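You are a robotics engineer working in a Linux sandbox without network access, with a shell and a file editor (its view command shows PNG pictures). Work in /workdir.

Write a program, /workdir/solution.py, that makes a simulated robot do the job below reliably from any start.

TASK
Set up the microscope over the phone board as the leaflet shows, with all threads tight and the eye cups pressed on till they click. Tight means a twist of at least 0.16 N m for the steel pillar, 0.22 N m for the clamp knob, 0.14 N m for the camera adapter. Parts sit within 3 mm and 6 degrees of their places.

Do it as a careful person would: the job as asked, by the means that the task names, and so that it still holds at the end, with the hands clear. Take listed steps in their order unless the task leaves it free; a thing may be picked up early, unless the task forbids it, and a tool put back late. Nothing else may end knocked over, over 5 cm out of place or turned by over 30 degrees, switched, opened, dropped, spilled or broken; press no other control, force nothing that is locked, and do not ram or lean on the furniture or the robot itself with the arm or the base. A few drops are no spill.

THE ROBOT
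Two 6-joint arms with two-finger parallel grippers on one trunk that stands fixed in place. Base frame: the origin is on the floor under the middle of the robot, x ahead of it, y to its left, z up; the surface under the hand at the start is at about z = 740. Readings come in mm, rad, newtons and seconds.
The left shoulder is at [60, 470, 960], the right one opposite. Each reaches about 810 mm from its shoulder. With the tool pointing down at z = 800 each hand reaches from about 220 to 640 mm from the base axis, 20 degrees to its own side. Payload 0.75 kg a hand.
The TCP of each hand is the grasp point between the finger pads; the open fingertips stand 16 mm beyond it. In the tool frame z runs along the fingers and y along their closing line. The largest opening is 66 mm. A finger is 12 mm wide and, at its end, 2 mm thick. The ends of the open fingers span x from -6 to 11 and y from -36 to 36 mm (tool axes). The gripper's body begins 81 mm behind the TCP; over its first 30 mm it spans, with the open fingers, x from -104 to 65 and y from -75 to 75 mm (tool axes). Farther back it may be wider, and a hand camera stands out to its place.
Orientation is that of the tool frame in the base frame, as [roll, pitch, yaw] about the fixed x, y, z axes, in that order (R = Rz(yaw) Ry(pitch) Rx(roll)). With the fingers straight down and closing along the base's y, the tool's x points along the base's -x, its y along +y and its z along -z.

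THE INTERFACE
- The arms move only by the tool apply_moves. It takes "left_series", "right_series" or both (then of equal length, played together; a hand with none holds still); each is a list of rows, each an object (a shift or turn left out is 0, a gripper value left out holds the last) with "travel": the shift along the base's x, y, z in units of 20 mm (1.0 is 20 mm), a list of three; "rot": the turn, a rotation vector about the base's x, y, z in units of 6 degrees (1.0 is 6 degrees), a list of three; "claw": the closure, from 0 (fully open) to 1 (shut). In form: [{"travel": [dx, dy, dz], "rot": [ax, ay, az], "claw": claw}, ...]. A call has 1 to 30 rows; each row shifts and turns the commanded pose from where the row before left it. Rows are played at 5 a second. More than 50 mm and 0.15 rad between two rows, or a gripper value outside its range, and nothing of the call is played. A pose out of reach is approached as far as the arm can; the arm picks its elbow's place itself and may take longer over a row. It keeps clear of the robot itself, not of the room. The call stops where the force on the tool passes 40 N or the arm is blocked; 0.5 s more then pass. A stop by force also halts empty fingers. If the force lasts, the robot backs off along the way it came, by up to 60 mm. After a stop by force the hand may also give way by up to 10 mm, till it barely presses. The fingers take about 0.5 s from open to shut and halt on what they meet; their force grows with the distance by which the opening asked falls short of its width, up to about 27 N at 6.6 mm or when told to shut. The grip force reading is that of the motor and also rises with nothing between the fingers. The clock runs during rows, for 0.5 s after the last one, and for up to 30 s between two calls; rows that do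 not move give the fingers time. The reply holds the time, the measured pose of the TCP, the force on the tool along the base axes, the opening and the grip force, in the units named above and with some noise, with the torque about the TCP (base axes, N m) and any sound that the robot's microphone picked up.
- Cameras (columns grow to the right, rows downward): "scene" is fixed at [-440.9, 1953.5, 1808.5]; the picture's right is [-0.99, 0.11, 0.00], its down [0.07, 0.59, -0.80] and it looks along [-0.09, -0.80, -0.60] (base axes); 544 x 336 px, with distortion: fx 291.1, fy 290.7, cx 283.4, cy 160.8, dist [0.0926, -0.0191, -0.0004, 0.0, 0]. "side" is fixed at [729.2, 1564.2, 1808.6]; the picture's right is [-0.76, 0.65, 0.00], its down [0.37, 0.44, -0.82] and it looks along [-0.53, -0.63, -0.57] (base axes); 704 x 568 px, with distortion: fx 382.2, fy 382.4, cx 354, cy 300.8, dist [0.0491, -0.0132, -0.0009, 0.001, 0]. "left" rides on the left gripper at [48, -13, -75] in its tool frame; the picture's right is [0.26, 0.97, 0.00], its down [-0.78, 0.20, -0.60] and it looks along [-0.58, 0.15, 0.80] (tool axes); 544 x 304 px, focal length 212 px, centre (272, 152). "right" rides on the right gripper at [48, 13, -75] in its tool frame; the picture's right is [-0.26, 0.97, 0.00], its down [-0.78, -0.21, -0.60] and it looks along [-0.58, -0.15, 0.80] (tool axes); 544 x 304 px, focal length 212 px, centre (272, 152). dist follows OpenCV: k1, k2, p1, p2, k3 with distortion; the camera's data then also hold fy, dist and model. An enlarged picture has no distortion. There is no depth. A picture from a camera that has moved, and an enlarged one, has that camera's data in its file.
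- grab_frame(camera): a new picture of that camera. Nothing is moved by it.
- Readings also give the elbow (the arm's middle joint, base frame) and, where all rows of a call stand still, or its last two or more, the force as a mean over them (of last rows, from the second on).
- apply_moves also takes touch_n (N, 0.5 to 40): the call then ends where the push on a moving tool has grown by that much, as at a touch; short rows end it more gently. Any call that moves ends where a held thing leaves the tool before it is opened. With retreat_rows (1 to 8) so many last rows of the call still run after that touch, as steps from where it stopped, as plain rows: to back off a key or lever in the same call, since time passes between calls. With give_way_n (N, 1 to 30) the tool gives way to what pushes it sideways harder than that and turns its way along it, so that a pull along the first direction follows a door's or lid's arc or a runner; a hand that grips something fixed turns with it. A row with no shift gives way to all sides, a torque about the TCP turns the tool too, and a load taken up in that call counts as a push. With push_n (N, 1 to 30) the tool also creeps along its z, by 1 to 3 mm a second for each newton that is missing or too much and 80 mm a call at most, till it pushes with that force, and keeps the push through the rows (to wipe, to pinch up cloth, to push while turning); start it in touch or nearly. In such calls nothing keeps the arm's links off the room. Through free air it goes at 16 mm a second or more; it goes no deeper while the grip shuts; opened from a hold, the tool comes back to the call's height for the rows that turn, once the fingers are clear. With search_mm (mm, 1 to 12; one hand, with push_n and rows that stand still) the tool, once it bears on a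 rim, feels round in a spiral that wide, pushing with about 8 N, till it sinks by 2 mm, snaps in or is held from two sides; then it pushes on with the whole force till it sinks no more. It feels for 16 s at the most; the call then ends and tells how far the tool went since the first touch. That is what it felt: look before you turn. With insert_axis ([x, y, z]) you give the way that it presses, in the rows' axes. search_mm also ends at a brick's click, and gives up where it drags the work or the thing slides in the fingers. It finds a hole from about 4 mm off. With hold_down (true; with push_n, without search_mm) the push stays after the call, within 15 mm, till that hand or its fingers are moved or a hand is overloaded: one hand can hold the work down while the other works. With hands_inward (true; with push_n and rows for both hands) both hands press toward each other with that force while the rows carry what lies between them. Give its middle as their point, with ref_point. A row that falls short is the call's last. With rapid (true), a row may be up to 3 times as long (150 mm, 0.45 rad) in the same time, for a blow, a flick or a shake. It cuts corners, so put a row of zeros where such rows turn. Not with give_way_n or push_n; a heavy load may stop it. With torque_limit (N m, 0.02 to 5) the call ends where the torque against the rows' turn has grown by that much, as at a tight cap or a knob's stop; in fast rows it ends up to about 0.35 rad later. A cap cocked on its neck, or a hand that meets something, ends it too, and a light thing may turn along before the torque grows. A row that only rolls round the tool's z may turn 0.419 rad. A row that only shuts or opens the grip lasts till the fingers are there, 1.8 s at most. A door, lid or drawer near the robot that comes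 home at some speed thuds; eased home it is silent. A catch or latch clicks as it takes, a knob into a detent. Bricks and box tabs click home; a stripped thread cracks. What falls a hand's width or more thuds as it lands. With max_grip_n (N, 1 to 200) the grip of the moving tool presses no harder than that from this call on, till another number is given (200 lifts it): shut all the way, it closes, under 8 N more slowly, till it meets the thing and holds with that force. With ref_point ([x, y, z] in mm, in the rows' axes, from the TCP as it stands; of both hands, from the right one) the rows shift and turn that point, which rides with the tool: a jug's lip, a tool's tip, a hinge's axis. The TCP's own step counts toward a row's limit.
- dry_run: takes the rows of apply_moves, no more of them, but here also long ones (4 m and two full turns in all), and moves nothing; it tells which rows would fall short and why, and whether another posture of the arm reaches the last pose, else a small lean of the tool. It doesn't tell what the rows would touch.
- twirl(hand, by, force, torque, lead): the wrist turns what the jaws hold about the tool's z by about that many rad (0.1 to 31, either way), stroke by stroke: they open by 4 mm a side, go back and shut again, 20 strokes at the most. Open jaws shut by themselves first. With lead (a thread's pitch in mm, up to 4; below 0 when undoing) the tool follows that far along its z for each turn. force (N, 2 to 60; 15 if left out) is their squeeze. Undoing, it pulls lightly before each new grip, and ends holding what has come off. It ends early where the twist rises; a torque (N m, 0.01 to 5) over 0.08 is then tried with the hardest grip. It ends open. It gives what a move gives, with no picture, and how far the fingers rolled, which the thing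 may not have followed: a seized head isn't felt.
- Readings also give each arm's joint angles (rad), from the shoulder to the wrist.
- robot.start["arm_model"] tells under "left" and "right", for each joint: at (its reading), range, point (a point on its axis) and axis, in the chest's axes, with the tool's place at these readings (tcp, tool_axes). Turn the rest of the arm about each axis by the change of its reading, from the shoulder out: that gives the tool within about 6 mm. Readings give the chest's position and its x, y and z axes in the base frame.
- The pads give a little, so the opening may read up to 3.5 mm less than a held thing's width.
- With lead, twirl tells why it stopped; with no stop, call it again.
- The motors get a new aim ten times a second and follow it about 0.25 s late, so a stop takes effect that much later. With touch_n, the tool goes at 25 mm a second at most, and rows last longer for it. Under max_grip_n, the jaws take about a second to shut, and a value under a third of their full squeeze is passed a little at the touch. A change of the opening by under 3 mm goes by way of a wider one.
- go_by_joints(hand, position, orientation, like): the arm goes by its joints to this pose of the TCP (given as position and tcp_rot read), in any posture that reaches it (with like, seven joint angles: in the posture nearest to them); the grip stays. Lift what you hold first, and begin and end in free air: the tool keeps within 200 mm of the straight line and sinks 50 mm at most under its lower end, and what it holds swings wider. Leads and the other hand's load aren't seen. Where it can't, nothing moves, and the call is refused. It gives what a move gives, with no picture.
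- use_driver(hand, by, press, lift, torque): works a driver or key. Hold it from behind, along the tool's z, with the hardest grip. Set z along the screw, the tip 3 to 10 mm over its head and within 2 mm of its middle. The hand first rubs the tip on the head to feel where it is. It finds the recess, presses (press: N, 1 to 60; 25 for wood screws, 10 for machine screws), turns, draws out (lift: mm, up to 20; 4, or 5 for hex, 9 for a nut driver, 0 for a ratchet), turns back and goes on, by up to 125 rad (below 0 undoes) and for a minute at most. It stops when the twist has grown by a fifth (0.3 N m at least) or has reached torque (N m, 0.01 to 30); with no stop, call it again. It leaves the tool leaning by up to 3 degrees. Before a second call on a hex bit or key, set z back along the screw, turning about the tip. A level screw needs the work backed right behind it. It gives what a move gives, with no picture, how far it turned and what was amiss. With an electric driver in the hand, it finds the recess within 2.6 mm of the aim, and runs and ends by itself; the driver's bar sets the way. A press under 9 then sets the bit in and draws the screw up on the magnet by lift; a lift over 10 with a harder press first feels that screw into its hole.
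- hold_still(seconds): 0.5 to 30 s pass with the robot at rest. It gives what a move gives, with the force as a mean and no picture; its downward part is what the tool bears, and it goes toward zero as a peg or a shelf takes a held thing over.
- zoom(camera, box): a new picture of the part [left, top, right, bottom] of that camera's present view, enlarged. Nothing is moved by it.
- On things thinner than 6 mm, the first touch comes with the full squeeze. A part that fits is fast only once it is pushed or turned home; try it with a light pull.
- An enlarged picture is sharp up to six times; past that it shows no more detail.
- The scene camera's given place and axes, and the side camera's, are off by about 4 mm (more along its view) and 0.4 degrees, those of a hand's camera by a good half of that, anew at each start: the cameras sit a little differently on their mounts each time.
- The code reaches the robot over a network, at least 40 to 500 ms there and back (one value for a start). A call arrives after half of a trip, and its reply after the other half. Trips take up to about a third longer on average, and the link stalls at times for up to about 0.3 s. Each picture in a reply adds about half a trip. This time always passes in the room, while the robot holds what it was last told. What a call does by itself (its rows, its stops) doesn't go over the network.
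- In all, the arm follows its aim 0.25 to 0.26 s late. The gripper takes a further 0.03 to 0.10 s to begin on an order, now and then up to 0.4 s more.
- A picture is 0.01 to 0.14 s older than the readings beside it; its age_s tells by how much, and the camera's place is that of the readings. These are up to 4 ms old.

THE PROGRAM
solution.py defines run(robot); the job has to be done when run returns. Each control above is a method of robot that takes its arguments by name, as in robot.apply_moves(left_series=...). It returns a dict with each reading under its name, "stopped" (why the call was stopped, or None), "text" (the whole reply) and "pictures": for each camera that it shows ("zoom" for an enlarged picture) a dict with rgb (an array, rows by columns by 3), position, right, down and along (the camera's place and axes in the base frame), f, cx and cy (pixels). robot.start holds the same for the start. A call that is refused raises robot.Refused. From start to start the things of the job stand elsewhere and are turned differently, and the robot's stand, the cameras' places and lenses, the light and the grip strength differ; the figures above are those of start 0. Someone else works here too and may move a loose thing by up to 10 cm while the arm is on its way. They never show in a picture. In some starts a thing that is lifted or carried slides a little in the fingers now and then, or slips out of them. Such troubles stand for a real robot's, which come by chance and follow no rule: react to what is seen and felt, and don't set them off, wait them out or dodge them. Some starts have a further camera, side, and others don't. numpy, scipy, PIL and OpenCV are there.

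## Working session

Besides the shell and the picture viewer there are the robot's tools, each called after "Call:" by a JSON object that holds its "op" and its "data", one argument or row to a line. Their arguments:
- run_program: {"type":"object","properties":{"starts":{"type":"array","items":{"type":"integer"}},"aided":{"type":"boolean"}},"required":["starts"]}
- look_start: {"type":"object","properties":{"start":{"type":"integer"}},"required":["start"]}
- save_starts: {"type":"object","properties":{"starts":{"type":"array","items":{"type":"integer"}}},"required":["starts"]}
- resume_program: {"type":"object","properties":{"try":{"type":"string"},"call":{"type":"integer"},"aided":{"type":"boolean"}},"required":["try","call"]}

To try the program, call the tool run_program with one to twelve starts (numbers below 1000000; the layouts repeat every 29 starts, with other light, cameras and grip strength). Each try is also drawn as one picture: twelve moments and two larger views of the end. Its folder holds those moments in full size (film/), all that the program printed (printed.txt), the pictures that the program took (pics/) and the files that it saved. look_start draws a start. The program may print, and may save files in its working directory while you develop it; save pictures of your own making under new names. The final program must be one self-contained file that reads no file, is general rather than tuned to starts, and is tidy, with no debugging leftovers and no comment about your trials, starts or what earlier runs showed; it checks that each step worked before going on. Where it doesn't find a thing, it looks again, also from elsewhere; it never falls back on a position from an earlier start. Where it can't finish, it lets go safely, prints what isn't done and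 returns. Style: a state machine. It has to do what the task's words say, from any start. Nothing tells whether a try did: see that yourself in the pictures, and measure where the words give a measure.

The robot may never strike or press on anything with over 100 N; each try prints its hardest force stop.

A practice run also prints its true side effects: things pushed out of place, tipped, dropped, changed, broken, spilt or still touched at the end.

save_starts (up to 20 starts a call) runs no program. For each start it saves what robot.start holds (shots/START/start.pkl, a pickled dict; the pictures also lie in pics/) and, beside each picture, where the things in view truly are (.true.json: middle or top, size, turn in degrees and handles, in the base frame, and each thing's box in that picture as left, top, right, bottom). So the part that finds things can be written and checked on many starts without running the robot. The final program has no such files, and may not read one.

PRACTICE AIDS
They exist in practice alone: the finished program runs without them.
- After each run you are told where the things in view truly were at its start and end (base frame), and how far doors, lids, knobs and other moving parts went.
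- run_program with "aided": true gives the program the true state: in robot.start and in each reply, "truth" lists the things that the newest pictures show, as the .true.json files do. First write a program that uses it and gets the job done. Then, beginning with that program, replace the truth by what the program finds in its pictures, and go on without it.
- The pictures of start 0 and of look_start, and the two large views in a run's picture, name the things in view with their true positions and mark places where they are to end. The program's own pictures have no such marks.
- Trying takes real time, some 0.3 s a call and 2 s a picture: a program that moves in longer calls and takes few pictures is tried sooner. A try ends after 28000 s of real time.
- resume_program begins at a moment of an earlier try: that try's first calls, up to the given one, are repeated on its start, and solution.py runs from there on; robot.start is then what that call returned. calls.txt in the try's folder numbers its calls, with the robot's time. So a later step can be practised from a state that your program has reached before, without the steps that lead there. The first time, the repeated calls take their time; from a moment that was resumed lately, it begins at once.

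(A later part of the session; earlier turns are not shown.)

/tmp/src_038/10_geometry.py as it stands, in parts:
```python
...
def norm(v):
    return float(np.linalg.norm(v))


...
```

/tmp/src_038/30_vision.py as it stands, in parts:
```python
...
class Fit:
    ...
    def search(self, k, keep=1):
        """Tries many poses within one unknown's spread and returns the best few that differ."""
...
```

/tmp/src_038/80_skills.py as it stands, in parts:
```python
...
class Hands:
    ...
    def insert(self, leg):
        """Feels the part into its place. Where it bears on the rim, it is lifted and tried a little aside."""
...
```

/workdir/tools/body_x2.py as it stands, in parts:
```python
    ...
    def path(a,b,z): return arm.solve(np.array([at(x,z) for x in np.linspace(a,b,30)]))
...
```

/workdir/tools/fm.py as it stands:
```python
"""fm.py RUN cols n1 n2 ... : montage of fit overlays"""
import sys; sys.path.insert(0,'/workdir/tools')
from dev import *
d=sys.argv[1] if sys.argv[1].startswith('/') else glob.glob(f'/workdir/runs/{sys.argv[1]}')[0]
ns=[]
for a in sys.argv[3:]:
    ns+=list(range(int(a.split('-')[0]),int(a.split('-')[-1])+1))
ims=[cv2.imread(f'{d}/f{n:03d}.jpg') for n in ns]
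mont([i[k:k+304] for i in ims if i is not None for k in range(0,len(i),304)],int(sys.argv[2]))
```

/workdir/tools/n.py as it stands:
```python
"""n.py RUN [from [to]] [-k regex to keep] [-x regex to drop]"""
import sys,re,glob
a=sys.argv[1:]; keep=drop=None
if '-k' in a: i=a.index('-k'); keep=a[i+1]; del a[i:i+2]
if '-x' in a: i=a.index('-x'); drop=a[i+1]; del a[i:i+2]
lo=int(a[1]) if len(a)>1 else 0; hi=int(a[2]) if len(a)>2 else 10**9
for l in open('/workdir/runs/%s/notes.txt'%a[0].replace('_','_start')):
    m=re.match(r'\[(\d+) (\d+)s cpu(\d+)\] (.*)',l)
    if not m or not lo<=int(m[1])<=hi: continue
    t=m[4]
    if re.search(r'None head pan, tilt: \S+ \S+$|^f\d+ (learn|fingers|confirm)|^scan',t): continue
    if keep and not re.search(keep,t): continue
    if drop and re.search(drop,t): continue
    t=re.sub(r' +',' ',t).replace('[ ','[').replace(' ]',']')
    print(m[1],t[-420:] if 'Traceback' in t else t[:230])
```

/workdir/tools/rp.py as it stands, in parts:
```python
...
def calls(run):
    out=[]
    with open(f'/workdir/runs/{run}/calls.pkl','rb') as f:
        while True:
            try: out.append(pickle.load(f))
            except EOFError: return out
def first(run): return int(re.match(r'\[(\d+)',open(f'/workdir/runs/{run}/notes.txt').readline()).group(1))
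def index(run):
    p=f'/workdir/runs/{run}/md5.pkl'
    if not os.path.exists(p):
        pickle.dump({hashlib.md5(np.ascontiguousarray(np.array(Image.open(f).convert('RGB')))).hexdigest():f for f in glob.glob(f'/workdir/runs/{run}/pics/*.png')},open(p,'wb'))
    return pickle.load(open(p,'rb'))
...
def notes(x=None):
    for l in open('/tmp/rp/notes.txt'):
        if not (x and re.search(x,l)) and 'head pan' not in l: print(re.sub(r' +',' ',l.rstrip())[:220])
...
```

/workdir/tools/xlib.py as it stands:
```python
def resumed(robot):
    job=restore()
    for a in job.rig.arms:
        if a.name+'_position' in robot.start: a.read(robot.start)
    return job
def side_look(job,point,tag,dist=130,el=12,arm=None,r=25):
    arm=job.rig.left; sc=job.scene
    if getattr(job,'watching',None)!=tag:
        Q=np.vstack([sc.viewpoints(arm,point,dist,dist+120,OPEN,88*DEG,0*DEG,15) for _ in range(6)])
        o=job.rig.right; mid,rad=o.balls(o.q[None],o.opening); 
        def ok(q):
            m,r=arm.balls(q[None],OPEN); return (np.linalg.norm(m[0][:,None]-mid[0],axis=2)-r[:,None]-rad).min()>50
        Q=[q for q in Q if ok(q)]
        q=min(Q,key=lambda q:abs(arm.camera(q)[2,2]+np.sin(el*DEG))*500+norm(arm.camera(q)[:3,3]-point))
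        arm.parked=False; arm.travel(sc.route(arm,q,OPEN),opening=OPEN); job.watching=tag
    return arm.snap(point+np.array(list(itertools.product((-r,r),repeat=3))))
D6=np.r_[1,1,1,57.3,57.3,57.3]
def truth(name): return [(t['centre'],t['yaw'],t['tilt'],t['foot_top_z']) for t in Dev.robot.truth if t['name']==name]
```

Call:
{"op": "run_program", "data": {
  "starts": [3,8,9,11,15,17,19,2,10,12,14,16],
  "aided": true
}}

```text
start 3: the program ran to its end; ended at 582 s after 334 calls; force stops 0; side effects: none; picture: runs/038_start3/film.png
truly, at the start (base frame, mm): stage mat middle [386.0, 94.0, 745.0], turned 137.0 degrees; phone board middle [457.0, 281.0, 754.0], turned -74.0 degrees; red collar middle [441.0, 192.0, 752.0], turned -9.0 degrees; focus arm middle [624.0, 142.0, 760.0], turned -62.0 degrees; brass washer middle [675.0, -191.0, 742.0], turned -155.0 degrees; microscope head middle [570.0, -244.0, 804.0], turned 90.0 degrees; eyepiece middle [364.0, -3.0, 765.0], turned 153.0 degrees; eyepiece middle [523.0, -511.0, 765.0], turned -171.0 degrees; blue camera middle [394.0, -269.0, 767.0], turned -99.0 degrees; spot lamp middle [302.0, -79.0, 748.0], turned -72.0 degrees; spot lamp middle [311.0, -356.0, 748.0], turned -44.0 degrees; steel pillar middle [686.0, 3.0, 826.0], turned -51.0 degrees; clamp knob middle [355.0, 336.0, 751.0], turned 81.0 degrees; eye cup middle [442.0, -437.0, 748.0], turned 0.0 degrees; eye cup middle [303.0, 5.0, 748.0], turned -85.0 degrees; camera adapter middle [466.0, -223.0, 757.0], turned 6.0 degrees
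truly, at the end (base frame, mm): stage mat middle [504.0, -64.0, 763.0], turned -90.0 degrees; phone board middle [386.0, -231.0, 742.0], turned 84.0 degrees; red collar middle [441.0, 192.0, 752.0], turned -9.0 degrees; focus arm middle [624.0, 142.0, 760.0], turned -62.0 degrees; microscope head middle [497.0, -350.0, 804.0], turned -166.0 degrees; eyepiece middle [364.0, -3.0, 765.0], turned 153.0 degrees; eyepiece middle [523.0, -511.0, 765.0], turned -171.0 degrees; blue camera middle [359.0, -257.0, 767.0], turned -45.0 degrees; spot lamp middle [302.0, -79.0, 748.0], turned -72.0 degrees; spot lamp middle [311.0, -356.0, 748.0], turned -44.0 degrees; steel pillar middle [686.0, 3.0, 826.0], turned -51.0 degrees; clamp knob middle [355.0, 336.0, 751.0], turned 81.0 degrees; eye cup middle [442.0, -437.0, 748.0], turned 0.0 degrees; eye cup middle [370.0, 47.0, 748.0], turned -87.0 degrees; camera adapter middle [455.0, -219.0, 754.0], turned -71.0 degrees; orange lead middle [378.0, 527.0, 742.0]
In the state 'hover': the right arm was stopped: stopped in row 15 (right hand): the held thing left the tool; the commanded pose is now the measured one.
In the state 'take': the fingers did not close on the part.
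In the state 'take': the phone board is not seen in the hand.
In the state 'hover': the phone board sits badly in the hand.
In the state 'hover': the right arm was stopped: None.
In the state 'hover': the right arm was stopped: stopped in row 23 (right hand): the arm was blocked (hand on something outside); the commanded pose is now the measured one.
In the state 'take': the phone board is not where it was.
In the state 'take': the phone board is not where it was.

start 8: the program ran to its end; ended at 2409 s after 1279 calls; force stops 0; side effects: none; picture: runs/038_start8/film.png
truly, at the start (base frame, mm): stage mat middle [283.0, -178.0, 745.0], turned 129.0 degrees; phone board middle [319.0, 244.0, 754.0], turned -61.0 degrees; red collar middle [284.0, 44.0, 752.0], turned 178.0 degrees; focus arm middle [480.0, 251.0, 760.0], turned -68.0 degrees; microscope head middle [579.0, -308.0, 804.0], turned 83.0 degrees; eyepiece middle [615.0, -56.0, 765.0], turned -113.0 degrees; eyepiece middle [302.0, -369.0, 765.0], turned -107.0 degrees; blue camera middle [506.0, -589.0, 767.0], turned 14.0 degrees; spot lamp middle [408.0, -324.0, 748.0], turned 56.0 degrees; spot lamp middle [416.0, -449.0, 748.0], turned -43.0 degrees; steel pillar middle [583.0, 14.0, 826.0], turned -142.0 degrees; clamp knob middle [364.0, 135.0, 751.0], turned 4.0 degrees; eye cup middle [243.0, -438.0, 748.0], turned 148.0 degrees; eye cup middle [288.0, -43.0, 748.0], turned 1.0 degrees; camera adapter middle [407.0, -245.0, 757.0], turned -57.0 degrees; parts board middle [319.0, 244.0, 746.0], turned -61.0 degrees
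truly, at the end (base frame, mm): stage mat middle [454.0, -116.0, 763.0], turned -90.0 degrees; phone board middle [454.0, -116.0, 768.0], turned -91.0 degrees; red collar middle [544.0, -116.0, 865.0], turned 104.0 degrees; focus arm middle [491.0, -116.0, 898.0], turned -90.0 degrees; brass washer middle [544.0, -116.0, 920.0], turned -127.0 degrees; microscope head middle [442.0, -117.0, 914.0], turned -90.0 degrees; eyepiece middle [409.0, -148.0, 972.0], turned 96.0 degrees; eyepiece middle [409.0, -86.0, 972.0], turned -105.0 degrees; blue camera middle [465.0, -116.0, 1003.0], turned 148.0 degrees; spot lamp middle [453.0, -177.0, 798.0], turned 91.0 degrees; spot lamp middle [454.0, -54.0, 798.0], turned -89.0 degrees; steel pillar middle [543.0, -116.0, 845.0], turned 83.0 degrees; clamp knob middle [543.0, -116.0, 934.0], turned -18.0 degrees; eye cup middle [393.0, -148.0, 995.0], turned 88.0 degrees; eye cup middle [393.0, -86.0, 995.0], turned -61.0 degrees; camera adapter middle [465.0, -117.0, 979.0], turned -42.0 degrees
In the state 'take': something is in the right hand's way.
In the state 'take': the right arm was stopped: None.
In the state 'take': something is in the right hand's way.
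In the state 'take': something is in the right hand's way.
In the state 'hover': the right arm was stopped: stopped in row 9 (right hand): the held thing left the tool; the commanded pose is now the measured one.

start 9: the program ran to its end; ended at 785 s after 414 calls; force stops 0; side effects: none; picture: runs/038_start9/film.png
truly, at the start (base frame, mm): stage mat middle [433.0, 326.0, 745.0], turned 103.0 degrees; phone board middle [293.0, 270.0, 754.0], turned -72.0 degrees; red collar middle [425.0, 175.0, 752.0], turned -176.0 degrees; focus arm middle [329.0, 74.0, 760.0], turned 161.0 degrees; brass washer middle [216.0, 25.0, 742.0], turned -156.0 degrees; microscope head middle [438.0, -308.0, 804.0], turned -5.0 degrees; eyepiece middle [247.0, -284.0, 765.0], turned -82.0 degrees; eyepiece middle [343.0, -411.0, 765.0], turned -22.0 degrees; blue camera middle [338.0, -263.0, 767.0], turned -22.0 degrees; spot lamp middle [709.0, -436.0, 748.0], turned 52.0 degrees; spot lamp middle [618.0, -514.0, 748.0], turned 91.0 degrees; steel pillar middle [626.0, 179.0, 826.0], turned 104.0 degrees; clamp knob middle [493.0, 181.0, 751.0], turned -163.0 degrees; eye cup middle [282.0, -177.0, 748.0], turned 107.0 degrees; eye cup middle [358.0, -505.0, 748.0], turned -89.0 degrees; camera adapter middle [407.0, -432.0, 757.0], turned 68.0 degrees
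truly, at the end (base frame, mm): stage mat middle [453.0, -115.0, 763.0], turned -90.0 degrees; phone board middle [388.0, -58.0, 760.0], turned 20.0 degrees; red collar middle [425.0, 175.0, 752.0], turned -176.0 degrees; focus arm middle [329.0, 74.0, 760.0], turned 161.0 degrees; brass washer middle [216.0, 25.0, 742.0], turned -156.0 degrees; microscope head middle [438.0, -308.0, 804.0], turned -5.0 degrees; eyepiece middle [247.0, -284.0, 765.0], turned -82.0 degrees; eyepiece middle [343.0, -411.0, 765.0], turned -22.0 degrees; blue camera middle [338.0, -263.0, 767.0], turned -22.0 degrees; spot lamp middle [709.0, -436.0, 748.0], turned 52.0 degrees; spot lamp middle [618.0, -514.0, 748.0], turned 91.0 degrees; steel pillar middle [626.0, 179.0, 826.0], turned 104.0 degrees; clamp knob middle [493.0, 181.0, 751.0], turned -163.0 degrees; eye cup middle [282.0, -177.0, 748.0], turned 107.0 degrees; eye cup middle [358.0, -505.0, 748.0], turned -89.0 degrees; camera adapter middle [407.0, -432.0, 757.0], turned 68.0 degrees
In the state 'hover': the left arm was stopped: stopped in row 21 (left hand): the held thing left the tool; the commanded pose is now the measured one.
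In the state 'seek': the phone board was not found again.
In the state 'plan': no way was found to bring the phone board to its place.
In the state 'plan': no way was found to bring the phone board to its place.
In the state 'plan': no way was found to bring the phone board to its place.
In the state 'take': something is in the left hand's way.
In the state 'take': the phone board is not where it was.
In the state 'take': the phone board is not where it was.

start 11: the program ran to its end; ended at 2157 s after 1105 calls; force stops 0; side effects: none; picture: runs/038_start11/film.png
truly, at the start (base frame, mm): stage mat middle [370.0, 136.0, 745.0], turned -55.0 degrees; phone board middle [330.0, 335.0, 754.0], turned -56.0 degrees; red collar middle [460.0, 256.0, 752.0], turned -78.0 degrees; focus arm middle [589.0, 288.0, 760.0], turned -161.0 degrees; brass washer middle [631.0, 123.0, 742.0], turned 110.0 degrees; microscope head middle [609.0, -233.0, 804.0], turned -84.0 degrees; eyepiece middle [615.0, -333.0, 765.0], turned -76.0 degrees; eyepiece middle [395.0, -335.0, 765.0], turned 86.0 degrees; blue camera middle [467.0, -217.0, 767.0], turned -146.0 degrees; spot lamp middle [313.0, -216.0, 748.0], turned -154.0 degrees; spot lamp middle [477.0, -305.0, 748.0], turned -41.0 degrees; steel pillar middle [533.0, 131.0, 826.0], turned 89.0 degrees; clamp knob middle [283.0, 89.0, 751.0], turned 167.0 degrees; eye cup middle [297.0, -403.0, 748.0], turned -45.0 degrees; eye cup middle [286.0, -109.0, 748.0], turned -78.0 degrees; camera adapter middle [510.0, -485.0, 757.0], turned 44.0 degrees
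truly, at the end (base frame, mm): stage mat middle [454.0, -67.0, 763.0], turned -91.0 degrees; phone board middle [454.0, -66.0, 768.0], turned -92.0 degrees; red collar middle [543.0, -67.0, 865.0], turned -147.0 degrees; focus arm middle [491.0, -66.0, 898.0], turned -91.0 degrees; brass washer middle [543.0, -67.0, 920.0], turned -115.0 degrees; microscope head middle [441.0, -66.0, 914.0], turned -90.0 degrees; eyepiece middle [408.0, -35.0, 973.0], turned 89.0 degrees; eyepiece middle [408.0, -97.0, 973.0], turned 122.0 degrees; blue camera middle [465.0, -65.0, 1003.0], turned 139.0 degrees; spot lamp middle [453.0, -5.0, 798.0], turned -91.0 degrees; spot lamp middle [453.0, -127.0, 798.0], turned 88.0 degrees; steel pillar middle [543.0, -67.0, 845.0], turned -93.0 degrees; clamp knob middle [543.0, -67.0, 934.0], turned 97.0 degrees; eye cup middle [392.0, -35.0, 995.0], turned -90.0 degrees; eye cup middle [393.0, -97.0, 995.0], turned -121.0 degrees; camera adapter middle [465.0, -66.0, 979.0], turned -137.0 degrees

start 15: the program ran to its end; ended at 2212 s after 1252 calls; force stops 0; side effects: none; picture: runs/038_start15/film.png
truly, at the start (base frame, mm): stage mat middle [340.0, 365.0, 745.0], turned 157.0 degrees; phone board middle [327.0, 248.0, 754.0], turned -89.0 degrees; red collar middle [447.0, 380.0, 752.0], turned 69.0 degrees; focus arm middle [536.0, 146.0, 760.0], turned -165.0 degrees; brass washer middle [638.0, 59.0, 742.0], turned 103.0 degrees; microscope head middle [586.0, -235.0, 804.0], turned -172.0 degrees; eyepiece middle [373.0, -224.0, 765.0], turned 42.0 degrees; eyepiece middle [290.0, -1.0, 765.0], turned -157.0 degrees; blue camera middle [483.0, -419.0, 767.0], turned -36.0 degrees; spot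 lamp middle [460.0, -525.0, 748.0], turned -167.0 degrees; spot lamp middle [603.0, -339.0, 748.0], turned 0.0 degrees; steel pillar middle [656.0, 185.0, 826.0], turned 30.0 degrees; clamp knob middle [556.0, 363.0, 751.0], turned 129.0 degrees; eye cup middle [367.0, 143.0, 748.0], turned -69.0 degrees; eye cup middle [370.0, -142.0, 748.0], turned 169.0 degrees; camera adapter middle [477.0, -216.0, 757.0], turned 166.0 degrees
truly, at the end (base frame, mm): stage mat middle [503.0, -66.0, 763.0], turned 89.0 degrees; phone board middle [503.0, -65.0, 768.0], turned -92.0 degrees; red collar middle [592.0, -66.0, 865.0], turned -48.0 degrees; focus arm middle [540.0, -66.0, 898.0], turned -91.0 degrees; brass washer middle [593.0, -67.0, 920.0], turned 31.0 degrees; microscope head middle [490.0, -66.0, 914.0], turned -89.0 degrees; eyepiece middle [458.0, -98.0, 973.0], turned -22.0 degrees; eyepiece middle [457.0, -36.0, 973.0], turned 27.0 degrees; blue camera middle [514.0, -65.0, 1003.0], turned 87.0 degrees; spot lamp middle [503.0, -4.0, 798.0], turned -92.0 degrees; spot lamp middle [502.0, -127.0, 798.0], turned 91.0 degrees; steel pillar middle [592.0, -66.0, 845.0], turned -118.0 degrees; clamp knob middle [592.0, -66.0, 934.0], turned -126.0 degrees; eye cup middle [441.0, -36.0, 995.0], turned -9.0 degrees; eye cup middle [443.0, -98.0, 995.0], turned 83.0 degrees; camera adapter middle [514.0, -65.0, 979.0], turned 168.0 degrees

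start 17: the simulator could not run this start; take another

start 19: the program ran to its end; ended at 797 s after 395 calls; force stops 0; side effects: none; picture: runs/038_start19/film.png
truly, at the start (base frame, mm): stage mat middle [447.0, 177.0, 745.0], turned -86.0 degrees; phone board middle [331.0, 304.0, 754.0], turned -97.0 degrees; red collar middle [332.0, 64.0, 752.0], turned 135.0 degrees; focus arm middle [636.0, 183.0, 760.0], turned -168.0 degrees; microscope head middle [488.0, -266.0, 804.0], turned 86.0 degrees; eyepiece middle [402.0, -318.0, 765.0], turned -174.0 degrees; eyepiece middle [364.0, -93.0, 765.0], turned 132.0 degrees; blue camera middle [395.0, -387.0, 767.0], turned 115.0 degrees; spot lamp middle [653.0, -411.0, 748.0], turned 37.0 degrees; spot lamp middle [455.0, -473.0, 748.0], turned -83.0 degrees; steel pillar middle [571.0, 412.0, 826.0], turned -33.0 degrees; clamp knob middle [368.0, 176.0, 751.0], turned -170.0 degrees; eye cup middle [331.0, -292.0, 748.0], turned -69.0 degrees; eye cup middle [414.0, 57.0, 748.0], turned -179.0 degrees; camera adapter middle [305.0, -428.0, 757.0], turned 132.0 degrees; lamp holder middle [568.0, -380.0, 749.0], turned -90.0 degrees
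truly, at the end (base frame, mm): stage mat middle [502.0, -65.0, 763.0], turned 90.0 degrees; phone board middle [502.0, -66.0, 768.0], turned -90.0 degrees; red collar middle [332.0, 64.0, 752.0], turned 135.0 degrees; focus arm middle [636.0, 183.0, 760.0], turned -168.0 degrees; brass washer middle [330.0, -215.0, 742.0], turned -30.0 degrees; microscope head middle [488.0, -266.0, 804.0], turned 86.0 degrees; eyepiece middle [402.0, -318.0, 765.0], turned -174.0 degrees; eyepiece middle [364.0, -93.0, 765.0], turned 132.0 degrees; blue camera middle [395.0, -387.0, 767.0], turned 115.0 degrees; spot lamp middle [563.0, -109.0, 767.0], turned 20.0 degrees; spot lamp middle [503.0, -4.0, 798.0], turned -90.0 degrees; steel pillar middle [571.0, 412.0, 826.0], turned -33.0 degrees; clamp knob middle [368.0, 176.0, 751.0], turned -170.0 degrees; eye cup middle [331.0, -292.0, 748.0], turned -69.0 degrees; eye cup middle [414.0, 57.0, 748.0], turned -179.0 degrees; camera adapter middle [305.0, -428.0, 757.0], turned 132.0 degrees
In the state 'hover': the spot lamp slipped out.
In the state 'plan': no way was found to bring the spot lamp to its place.
In the state 'plan': no way was found to bring the spot lamp to its place.
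In the state 'plan': no way was found to bring the spot lamp to its place.
In the state 'plan': no way was found to bring the spot lamp to its place.
In the state 'plan': no way was found to bring the spot lamp to its place.
In the state 'plan': no way was found to bring the spot lamp to its place.
In the state 'plan': no way was found to bring the spot lamp to its place.

start 2: the program ran to its end; ended at 2410 s after 1369 calls; force stops 0; side effects: none; picture: runs/038_start2/film.png
truly, at the start (base frame, mm): stage mat middle [412.0, 347.0, 745.0], turned -148.0 degrees; phone board middle [374.0, 188.0, 754.0], turned -89.0 degrees; red collar middle [577.0, 69.0, 752.0], turned 41.0 degrees; focus arm middle [598.0, 213.0, 760.0], turned 125.0 degrees; brass washer middle [480.0, -283.0, 742.0], turned 161.0 degrees; microscope head middle [618.0, -241.0, 804.0], turned -177.0 degrees; eyepiece middle [415.0, -432.0, 765.0], turned -14.0 degrees; eyepiece middle [302.0, -70.0, 765.0], turned -54.0 degrees; blue camera middle [361.0, -343.0, 767.0], turned -112.0 degrees; spot lamp middle [268.0, -239.0, 748.0], turned -168.0 degrees; spot lamp middle [601.0, -482.0, 748.0], turned -91.0 degrees; steel pillar middle [403.0, 68.0, 826.0], turned 153.0 degrees; clamp knob middle [632.0, 379.0, 751.0], turned 57.0 degrees; eye cup middle [693.0, -391.0, 748.0], turned 69.0 degrees; eye cup middle [414.0, -216.0, 748.0], turned -20.0 degrees; camera adapter middle [463.0, -491.0, 757.0], turned 67.0 degrees
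truly, at the end (base frame, mm): stage mat middle [502.0, -66.0, 763.0], turned 89.0 degrees; phone board middle [502.0, -66.0, 768.0], turned -92.0 degrees; red collar middle [592.0, -67.0, 865.0], turned -136.0 degrees; focus arm middle [540.0, -66.0, 898.0], turned -91.0 degrees; brass washer middle [593.0, -67.0, 920.0], turned 88.0 degrees; microscope head middle [490.0, -65.0, 914.0], turned -91.0 degrees; eyepiece middle [458.0, -33.0, 973.0], turned 99.0 degrees; eyepiece middle [457.0, -95.0, 973.0], turned -76.0 degrees; blue camera middle [514.0, -65.0, 1003.0], turned -6.0 degrees; spot lamp middle [502.0, -128.0, 798.0], turned 89.0 degrees; spot lamp middle [503.0, -5.0, 798.0], turned -91.0 degrees; steel pillar middle [592.0, -67.0, 845.0], turned -148.0 degrees; clamp knob middle [592.0, -67.0, 934.0], turned 157.0 degrees; eye cup middle [442.0, -33.0, 995.0], turned -172.0 degrees; eye cup middle [441.0, -95.0, 995.0], turned 151.0 degrees; camera adapter middle [514.0, -65.0, 979.0], turned -70.0 degrees
In the state 'screw': the fingers did not close on the part.

start 10: the program ran to its end; ended at 2081 s after 1117 calls; force stops 0; side effects: none; picture: runs/038_start10/film.png
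truly, at the start (base frame, mm): stage mat middle [274.0, 171.0, 745.0], turned -1.0 degrees; phone board middle [296.0, 303.0, 754.0], turned -82.0 degrees; red collar middle [373.0, 417.0, 752.0], turned 0.0 degrees; focus arm middle [516.0, 247.0, 760.0], turned 101.0 degrees; brass washer middle [618.0, -63.0, 742.0], turned -88.0 degrees; microscope head middle [394.0, -292.0, 804.0], turned 85.0 degrees; eyepiece middle [542.0, -242.0, 765.0], turned -177.0 degrees; eyepiece middle [247.0, -363.0, 765.0], turned -96.0 degrees; blue camera middle [241.0, -194.0, 767.0], turned -169.0 degrees; spot lamp middle [507.0, -525.0, 748.0], turned -122.0 degrees; spot lamp middle [321.0, -130.0, 748.0], turned -62.0 degrees; steel pillar middle [327.0, 87.0, 826.0], turned 127.0 degrees; clamp knob middle [523.0, 407.0, 751.0], turned 78.0 degrees; eye cup middle [658.0, -320.0, 748.0], turned -22.0 degrees; eye cup middle [319.0, -418.0, 748.0], turned 168.0 degrees; camera adapter middle [255.0, -60.0, 757.0], turned 139.0 degrees
truly, at the end (base frame, mm): stage mat middle [452.0, -66.0, 763.0], turned 89.0 degrees; phone board middle [452.0, -66.0, 768.0], turned -91.0 degrees; red collar middle [542.0, -67.0, 865.0], turned -135.0 degrees; focus arm middle [490.0, -67.0, 898.0], turned -90.0 degrees; brass washer middle [542.0, -66.0, 920.0], turned -81.0 degrees; microscope head middle [441.0, -67.0, 914.0], turned -91.0 degrees; eyepiece middle [407.0, -97.0, 973.0], turned 3.0 degrees; eyepiece middle [408.0, -35.0, 973.0], turned -119.0 degrees; blue camera middle [464.0, -67.0, 1003.0], turned 85.0 degrees; spot lamp middle [453.0, -4.0, 798.0], turned -91.0 degrees; spot lamp middle [452.0, -127.0, 798.0], turned 91.0 degrees; steel pillar middle [543.0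, -67.0, 845.0], turned 113.0 degrees; clamp knob middle [542.0, -67.0, 934.0], turned 49.0 degrees; eye cup middle [393.0, -35.0, 995.0], turned 57.0 degrees; eye cup middle [392.0, -97.0, 995.0], turned 119.0 degrees; camera adapter middle [464.0, -67.0, 979.0], turned 122.0 degrees
In the state 'hover': the spot lamp sits badly in the hand.

start 12: the program ran to its end; ended at 2440 s after 1282 calls; force stops 0; side effects: none; picture: runs/038_start12/film.png
truly, at the start (base frame, mm): stage mat middle [352.0, 155.0, 745.0], turned -85.0 degrees; phone board middle [314.0, 289.0, 754.0], turned -87.0 degrees; red collar middle [569.0, 329.0, 752.0], turned -156.0 degrees; focus arm middle [493.0, 237.0, 760.0], turned 89.0 degrees; brass washer middle [450.0, 70.0, 742.0], turned 17.0 degrees; microscope head middle [540.0, -250.0, 804.0], turned -168.0 degrees; eyepiece middle [368.0, -349.0, 765.0], turned 0.0 degrees; eyepiece middle [371.0, 22.0, 765.0], turned 91.0 degrees; blue camera middle [381.0, -489.0, 767.0], turned -100.0 degrees; spot lamp middle [290.0, -456.0, 748.0], turned 29.0 degrees; spot lamp middle [450.0, -355.0, 748.0], turned -41.0 degrees; steel pillar middle [623.0, 79.0, 826.0], turned -149.0 degrees; clamp knob middle [623.0, 149.0, 751.0], turned 64.0 degrees; eye cup middle [366.0, -158.0, 748.0], turned -91.0 degrees; eye cup middle [343.0, -102.0, 748.0], turned 72.0 degrees; camera adapter middle [412.0, -267.0, 757.0], turned -129.0 degrees
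truly, at the end (base frame, mm): stage mat middle [502.0, -66.0, 763.0], turned -91.0 degrees; phone board middle [502.0, -65.0, 768.0], turned -92.0 degrees; red collar middle [592.0, -67.0, 865.0], turned 39.0 degrees; focus arm middle [540.0, -65.0, 898.0], turned -92.0 degrees; brass washer middle [592.0, -67.0, 920.0], turned 14.0 degrees; microscope head middle [491.0, -64.0, 914.0], turned -90.0 degrees; eyepiece middle [458.0, -95.0, 973.0], turned 50.0 degrees; eyepiece middle [458.0, -33.0, 973.0], turned 81.0 degrees; blue camera middle [515.0, -64.0, 1003.0], turned 35.0 degrees; spot lamp middle [502.0, -127.0, 798.0], turned 90.0 degrees; spot lamp middle [503.0, -5.0, 798.0], turned -92.0 degrees; steel pillar middle [592.0, -67.0, 845.0], turned 107.0 degrees; clamp knob middle [592.0, -67.0, 934.0], turned -125.0 degrees; eye cup middle [442.0, -95.0, 995.0], turned 178.0 degrees; eye cup middle [442.0, -33.0, 995.0], turned -133.0 degrees; camera adapter middle [515.0, -64.0, 979.0], turned -144.0 degrees
In the state 'take': the fingers did not close on the part.
In the state 'hover': the right arm was stopped: stopped in row 14 (right hand): the held thing left the tool; the commanded pose is now the measured one.
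In the state 'take': the steel pillar slipped out.
In the state 'hover': the left arm was stopped: stopped in row 1 (left hand): the held thing left the tool; the commanded pose is now the measured one.

start 14: the program ran to its end; ended at 2146 s after 1134 calls; force stops 0; side effects: none; picture: runs/038_start14/film.png
truly, at the start (base frame, mm): stage mat middle [277.0, -97.0, 745.0], turned -30.0 degrees; phone board middle [280.0, 175.0, 754.0], turned -121.0 degrees; red collar middle [374.0, 92.0, 752.0], turned 10.0 degrees; focus arm middle [524.0, 232.0, 760.0], turned 0.0 degrees; brass washer middle [576.0, 116.0, 742.0], turned -130.0 degrees; microscope head middle [551.0, -623.0, 804.0], turned 51.0 degrees; eyepiece middle [526.0, -381.0, 765.0], turned 36.0 degrees; eyepiece middle [397.0, -438.0, 765.0], turned -95.0 degrees; blue camera middle [301.0, -387.0, 767.0], turned 144.0 degrees; spot lamp middle [256.0, -514.0, 748.0], turned 127.0 degrees; spot lamp middle [404.0, -326.0, 748.0], turned -150.0 degrees; steel pillar middle [521.0, -12.0, 826.0], turned -163.0 degrees; clamp knob middle [497.0, 100.0, 751.0], turned -24.0 degrees; eye cup middle [293.0, -286.0, 748.0], turned 36.0 degrees; eye cup middle [592.0, -503.0, 748.0], turned 72.0 degrees; camera adapter middle [476.0, -321.0, 757.0], turned 12.0 degrees
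truly, at the end (base frame, mm): stage mat middle [453.0, -166.0, 763.0], turned 90.0 degrees; phone board middle [453.0, -166.0, 768.0], turned -90.0 degrees; red collar middle [544.0, -165.0, 866.0], turned 5.0 degrees; focus arm middle [470.0, -158.0, 790.0], turned -72.0 degrees; brass washer middle [576.0, 116.0, 742.0], turned -130.0 degrees; microscope head middle [551.0, -623.0, 804.0], turned 51.0 degrees; eyepiece middle [526.0, -381.0, 765.0], turned 36.0 degrees; eyepiece middle [397.0, -438.0, 765.0], turned -95.0 degrees; blue camera middle [301.0, -387.0, 767.0], turned 144.0 degrees; spot lamp middle [453.0, -227.0, 798.0], turned 90.0 degrees; spot lamp middle [454.0, -104.0, 798.0], turned -90.0 degrees; steel pillar middle [544.0, -166.0, 845.0], turned -102.0 degrees; clamp knob middle [497.0, 100.0, 751.0], turned -24.0 degrees; eye cup middle [293.0, -286.0, 748.0], turned 36.0 degrees; eye cup middle [592.0, -503.0, 748.0], turned 72.0 degrees; camera adapter middle [476.0, -321.0, 757.0], turned 12.0 degrees
In the state 'put': the spot lamp does not go in.
In the state 'put': the spot lamp does not go in.
In the state 'check': the focus arm is not where it was.
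In the state 'seek': the focus arm was not found again.
In the state 'seek': the focus arm was not found again.
In the state 'take': the focus arm is not where it was.
In the state 'plan': no way was found to bring the focus arm to its place.
In the state 'plan': no way was found to bring the focus arm to its place.
In the state 'plan': no way was found to bring the focus arm to its place.
In the state 'plan': no way was found to bring the focus arm to its place.

start 16: the program ran to its end; ended at 1327 s after 726 calls; force stops 0; side effects: none; picture: runs/038_start16/film.png
truly, at the start (base frame, mm): stage mat middle [269.0, 44.0, 745.0], turned -13.0 degrees; phone board middle [276.0, 255.0, 754.0], turned -121.0 degrees; red collar middle [684.0, 226.0, 752.0], turned -157.0 degrees; focus arm middle [427.0, 251.0, 760.0], turned -50.0 degrees; brass washer middle [274.0, -30.0, 742.0], turned -99.0 degrees; microscope head middle [535.0, -228.0, 804.0], turned -90.0 degrees; eyepiece middle [614.0, -245.0, 765.0], turned 134.0 degrees; eyepiece middle [267.0, -126.0, 765.0], turned 109.0 degrees; blue camera middle [420.0, -521.0, 767.0], turned -105.0 degrees; spot lamp middle [372.0, -311.0, 748.0], turned 44.0 degrees; spot lamp middle [540.0, -441.0, 751.0], turned -41.0 degrees; steel pillar middle [288.0, 139.0, 826.0], turned -50.0 degrees; clamp knob middle [361.0, 73.0, 751.0], turned 2.0 degrees; eye cup middle [619.0, -329.0, 748.0], turned 49.0 degrees; eye cup middle [409.0, -217.0, 748.0], turned 169.0 degrees; camera adapter middle [307.0, -213.0, 757.0], turned -129.0 degrees
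truly, at the end (base frame, mm): stage mat middle [453.0, -66.0, 763.0], turned -91.0 degrees; phone board middle [453.0, -66.0, 768.0], turned -91.0 degrees; red collar middle [542.0, -67.0, 866.0], turned 158.0 degrees; focus arm middle [256.0, 279.0, 767.0], turned 131.0 degrees; brass washer middle [274.0, -30.0, 742.0], turned -99.0 degrees; microscope head middle [535.0, -228.0, 804.0], turned -90.0 degrees; eyepiece middle [614.0, -245.0, 765.0], turned 134.0 degrees; eyepiece middle [267.0, -126.0, 765.0], turned 109.0 degrees; blue camera middle [420.0, -521.0, 767.0], turned -105.0 degrees; spot lamp middle [451.0, -127.0, 798.0], turned 92.0 degrees; spot lamp middle [452.0, 5.0, 798.0], turned 93.0 degrees; steel pillar middle [542.0, -67.0, 845.0], turned -20.0 degrees; clamp knob middle [361.0, 73.0, 751.0], turned 2.0 degrees; eye cup middle [619.0, -329.0, 748.0], turned 49.0 degrees; eye cup middle [468.0, -294.0, 748.0], turned 174.0 degrees; camera adapter middle [307.0, -213.0, 757.0], turned -129.0 degrees
In the state 'hover': the right arm was stopped: stopped in row 15 (right hand): the held thing left the tool; the commanded pose is now the measured one.
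In the state 'seek': the focus arm was not found again.
In the state 'seek': the focus arm was not found again.
In the state 'plan': no way was found to bring the focus arm to its place.
In the state 'plan': no way was found to bring the focus arm to its place.
In the state 'plan': no way was found to bring the focus arm to its place.
In the state 'plan': no way was found to bring the focus arm to its place.
In the state 'plan': no way was found to bring the focus arm to its place.
```

```bash
cd /workdir; python3 tools/n.py 038_3 195 340 -x 'STATE|scan|sights' | cut -c1-190
```

```text
196 f061 table phone board 0.93 [0.64 1.35 1.17 0.4 0.1 0.37]
199 crept 0.26 [0.74 -0.44 2.01] 2.30 [-3.6 -9.2 4.8]
201 crept 0.26 [0.84 -1.04 0.61] 1.71 [-2.9 -7.8 3.5]
203 close 24.90 26 32.90
204 lifted lag [0.57 1.97 1.84 -0.73 2.65 2.62] [4.1 7.7 -2.9]
205 f062 hand phone board 1 0 0.95 [0.12 -0.82 0.7 -0.68 -0.02 -0.73] open 24.90
206 REPLY apply_moves stopped in row 15 (right hand): the held thing left the tool; the commanded pose is now the measured one stopped in row 15 (right hand): the held thing left the tool; t
206 TROUBLE hover the right arm was stopped: stopped in row 15 (right hand): the held thing left the tool; the commanded pose is now the measured one
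211 f063 stand base 0.87 0.84 of 205 arm [-0.11 0.11 0.23 0.03 0.04 0.01] play [0.08 0.07 0.02 0. 0.01 0.11] swivel []
211 f064 stand base 0.87 0.85 of 205 arm [-0.12 0.09 0.21 0.03 0.03 0.] play [-0. -0. 0.01 0. 0. 0.] swivel []
214 f065 stand phone board 0.44 0.75 of 116 arm [-0.28 0.23 1.23 0.01 0.14 0.05] play [2.17 -0.34 2.41 0.5 1.06 -2.35] swivel []
217 f066 stand phone board 0.56 0.79 of 112 arm [-0.22 0.25 1.17 0.06 0.02 0.05] play [-2.35 -14.71 8.07 2.48 -1.42 -1.6] swivel []
217 CHECK phone board [-2.35 -14.71 8.07 2.48 -1.42 -1.6] [([505.0, -80.0, 768.0], -93.0, 179, [766.0, 771.0])]
217 plan phone board right tilt 12 hold 4 total 5.54 pick 1.20 put 4.12 stop 0 [501.88 -64.3 766.]
220 f067 stand phone board 0.46 0.73 of 145 arm [0.08 0.24 1.1 0.05 -0.03 -0.09] play [2.54 -2.3 -0.36 -2.45 -0.14 -0.64] swivel []
224 crept -0.14 [2.14 -0.41 0.88] 2.56 [-2. -0.8 1.2]
226 crept -0.14 [-0.27 0.48 -0.81] 1.13 [-2.2 -1.3 1.1]
228 close 0.00 26 25.80
228 TROUBLE take the fingers did not close on the part
233 f068 stand base 0.89 0.79 of 209 arm [-0.08 0.19 0.76 0.1 0.04 0.] play [0.15 -0.38 0.05 0.01 0.01 0.09] swivel []
233 f069 stand base 0.90 0.79 of 209 arm [-0.09 0.23 0.73 0.09 0.04 0.] play [0. 0. 0.04 0.01 0.01 0.] swivel []
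236 f070 stand phone board 0.56 0.81 of 122 arm [-0.38 0.24 1.22 0.18 0.07 -0.03] play [0.95 -0.4 -3.05 0.87 0.59 0.32] swivel []
236 CHECK phone board [1.16 -18.32 4.95 3.37 -0.84 -2.24] [([505.0, -80.0, 768.0], -93.0, 179, [766.0, 771.0])]
236 plan phone board right tilt -12 hold 10 total 6.75 pick 1.89 put 4.03 stop 0 [501.65 -64.55 766.]
240 f071 stand phone board 0.52 0.79 of 127 arm [-0.57 0.25 1.01 0.07 0.14 -0.01] play [0.8 2.38 -2.31 -1.04 -0.76 -0.17] swivel []
244 crept 0.83 [-0.52 0.17 -0.27] 0.71 [-3.2 -1.8 0.8]
246 close 24.70 26 32.90
247 lifted lag [-3.54 -2.97 1.74 0.41 -5.1 -0.28] [0.6 0.5 -3.]
248 f072 hand phone board 1 0 0.41 [-0.04 1.36 -0.42 -1.31 -0.15 -0.12] open 24.70
248 f073 hand phone board 3 0 0.41 [-0.06 1.36 -0.52 -1.58 -0.15 -0.08] open 24.70
248 f074 hand phone board 3 18 0.41 [-0.04 1.37 -0.42 -1.25 -0.14 -0.13] open 24.70
248 f075 hand phone board 3 -18 0.42 [-0.08 1.36 -0.64 -1.89 -0.16 -0.05] open 24.70
248 f076 hand phone board 3 40 0.40 [0.02 1.66 3.06 5.39 -0.36 0.13] open 24.70
248 f077 hand phone board 3 -40 0.27 [-0.1 4.35 0.66 -32. -0.09 -0.07] open 24.70
248 f078 hand phone board 3 65 0.17 [-0.02 12.3 -0.64 52.02 0.22 -0.13] open 24.70
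248 f079 hand phone board 3 -65 0.20 [-0.11 9.7 1.5 -50.18 -0.2 -0.08] open 24.70
248 TROUBLE take the phone board is not seen in the hand
251 f080 stand base 0.91 0.91 of 147 arm [-0.25 0.01 0.3 0.02 0.11 0.] play [0.38 -0.24 0.02 0. 0.01 0.02] swivel []
251 f081 stand base 0.91 0.91 of 148 arm [-0.3 0.04 0.31 0.02 0.11 0.] play [0. -0.01 0.02 0. 0.01 0.] swivel []
254 f082 hand phone board 1 0 0.43 [-0.08 1.87 -0.37 -2.62 -0.03 0.16] open 24.70
254 f083 hand phone board 3 0 0.44 [-0.1 1.88 -0.51 -3.08 -0.03 0.22] open 24.70
254 f084 hand phone board 3 18 0.43 [-0.15 1.23 -0.78 -0.9 0.12 -0.2] open 24.70
254 f085 hand phone board 3 -18 0.44 [-0.11 1.88 -0.59 -3.4 -0.01 0.27] open 24.70
254 f086 hand phone board 3 40 0.35 [-0. 2.03 3.15 5.01 -0.21 0.37] open 24.70
254 f087 hand phone board 3 -40 0.37 [-0.18 6.98 8.76 -31.03 -0.05 0.17] open 24.70
254 f088 hand phone board 3 65 0.70 [-0.06 -6.23 3.96 98.01 0.17 0.14] open 24.70
254 f089 stand stage mat 0.82 0.86 of 65 arm [-0.58 0.49 1.3 -0.05 0.13 -0.03] play [0.3 0. -0.02 0.01 -0. 0.15] swivel []
254 TROUBLE hover the phone board sits badly in the hand
257 f090 stand base 0.72 0.66 of 176 arm [-0.26 -0.08 0.45 -0.01 0.11 0.] play [0.34 -0.39 0.03 0. 0.01 -0.02] swivel []
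257 f091 stand base 0.72 0.66 of 175 arm [-0.3 -0.03 0.44 -0.01 0.12 -0.] play [0.01 -0.01 0.03 0. 0.01 -0.] swivel []
260 REPLY apply_moves None right hand out of reach, approached as far as the arm can: row 10 (row 10: the arm would meet the robot's body; short by 12.0 mm and 0.105 rad)
260 TROUBLE hover the right arm was stopped: None
264 f092 stand base 0.72 0.64 of 97 arm [-0. 0.38 0.63 0.13 0.01 0.01] play [0.13 0.58 0.03 0.01 0.01 0.01] swivel []
264 f093 stand base 0.72 0.64 of 97 arm [-0.01 0.28 0.64 0.12 0.01 -0.01] play [-0. 0.01 0.03 0.01 0.01 -0.01] swivel []
265 REPLY apply_moves stopped in row 23 (right hand): the arm was blocked (hand on something outside); the commanded pose is now the measured one the right wrist leant on something, up to 26
265 TROUBLE hover the right arm was stopped: stopped in row 23 (right hand): the arm was blocked (hand on something outside); the commanded pose is now the measured one
296 found phone board [386.2 -229.61 740.1] 262.05 0.47
296 plan phone board right tilt 12 hold 4 total 13.79 pick 3.42 put 10.14 stop 0 [502.66 -63.77 766.]
299 f128 table phone board 0.46 [1.79 1.21 1.76 0.18 -0.06 -1.14]
299 TROUBLE take the phone board is not where it was
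328 found phone board [386.24 -230.1 740.46] 93.67 0.55
328 plan phone board right tilt -12 hold 10 total 13.98 pick 3.10 put 10.05 stop 0 [502.66 -63.77 766.]
331 f147 table phone board 0.38 [0.49 0.29 0.35 0.04 -0.11 1.95]
331 TROUBLE take the phone board is not where it was
```

```bash
cd /workdir && python3 tools/fm.py 038_start3 3 62 63 66 70 72 88 90 128 147
```

```text
(no output)
```

View /tmp/m.png

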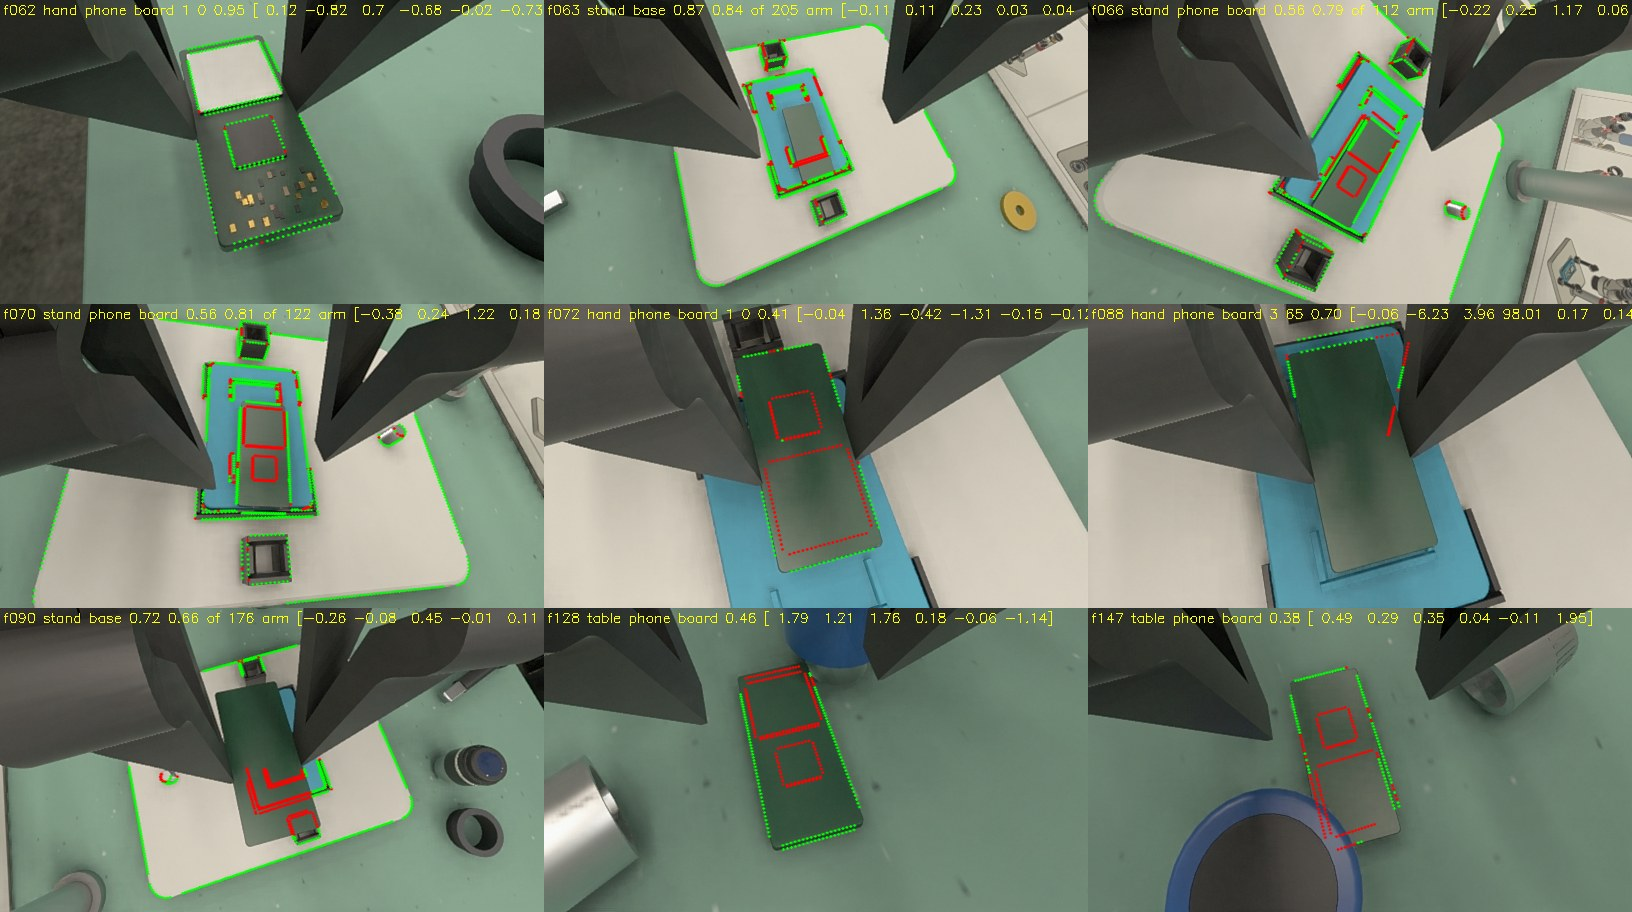

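```bash
cd /workdir && cat > tools/slips.py <<'EOF'
"""slips.py GLOB: where the hand was when things left it"""
import sys; sys.path.insert(0,'/workdir/tools')
from rp import *
for d in sorted(glob.glob('/workdir/runs/'+sys.argv[1])):
    run=os.path.basename(d)
    if not os.path.exists(d+'/calls.pkl'): continue
    C=calls(run); k0=first(run); last={}
    states=[(int(re.match(r'\[(\d+)',l).group(1)),l.split('STATE')[1].strip()) for l in open(d+'/notes.txt') if ' STATE ' in l]
    for k,(name,kw,r) in enumerate(C):
        if isinstance(r,dict) and 'left the tool' in r['text']:
            arm='left' if 'left_series' in kw else 'right'; rows=kw[arm+'_series']
            n=int(re.search(r'row (\d+)',r['text']).group(1)); st=[s for c,s in states if c<k+k0][-1]
            sp=[np.linalg.norm(x['travel'])*100 for x in rows]
            print(run,k+k0,st,arm,'row',n,'of',len(rows),'from',np.round(last[arm]).astype(int),'at',np.round(r[arm+'_position']).astype(int),'speed %.0f'%sp[min(n,len(rows))-1],'open',r[arm+'_grip_width'],'t',r['time_s'],[l for l in r['text'].split('\n') if 'heard' in l])
        if isinstance(r,dict):
            for a in('left','right'):
                if a+'_position' in r: last[a]=r[a+'_position']
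EOF
tools/py tools/slips.py '03[3-8]*'
```

```text
036_start12 160 hover phone board right row 25 of 25 from [303 -11 782] at [503 -67 805] speed 48 open 0.4 t 324.2 []
037_start3 1081 hover camera adapter right row 12 of 18 from [ 466 -226  792] at [ 551 -114 1043] speed 125 open 0.1 t 1716.2 ['heard: thud']
037_start7 224 hover spot lamp right row 8 of 29 from [ 379 -422  784] at [ 372 -404  821] speed 77 open 0.0 t 416.5 []
038_start12 217 hover spot lamp right row 14 of 30 from [ 460 -346  789] at [ 546 -301  898] speed 72 open 0.0 t 431.9 ['heard: thud']
038_start12 609 hover focus arm left row 1 of 15 from [462 237 810] at [462 236 810] speed 64 open 0.1 t 1155.3 []
038_start16 452 hover focus arm right row 15 of 17 from [258 120 800] at [387 -24 881] speed 122 open 0.0 t 801.8 []Traceback (most recent call last):
  File "/workdir/tools/slips.py", line 11, in <module>
    arm='left' if 'left_series' in kw else 'right'; rows=kw[arm+'_series']
                                                         ~~^^^^^^^^^^^^^^^
KeyError: 'right_series'
```

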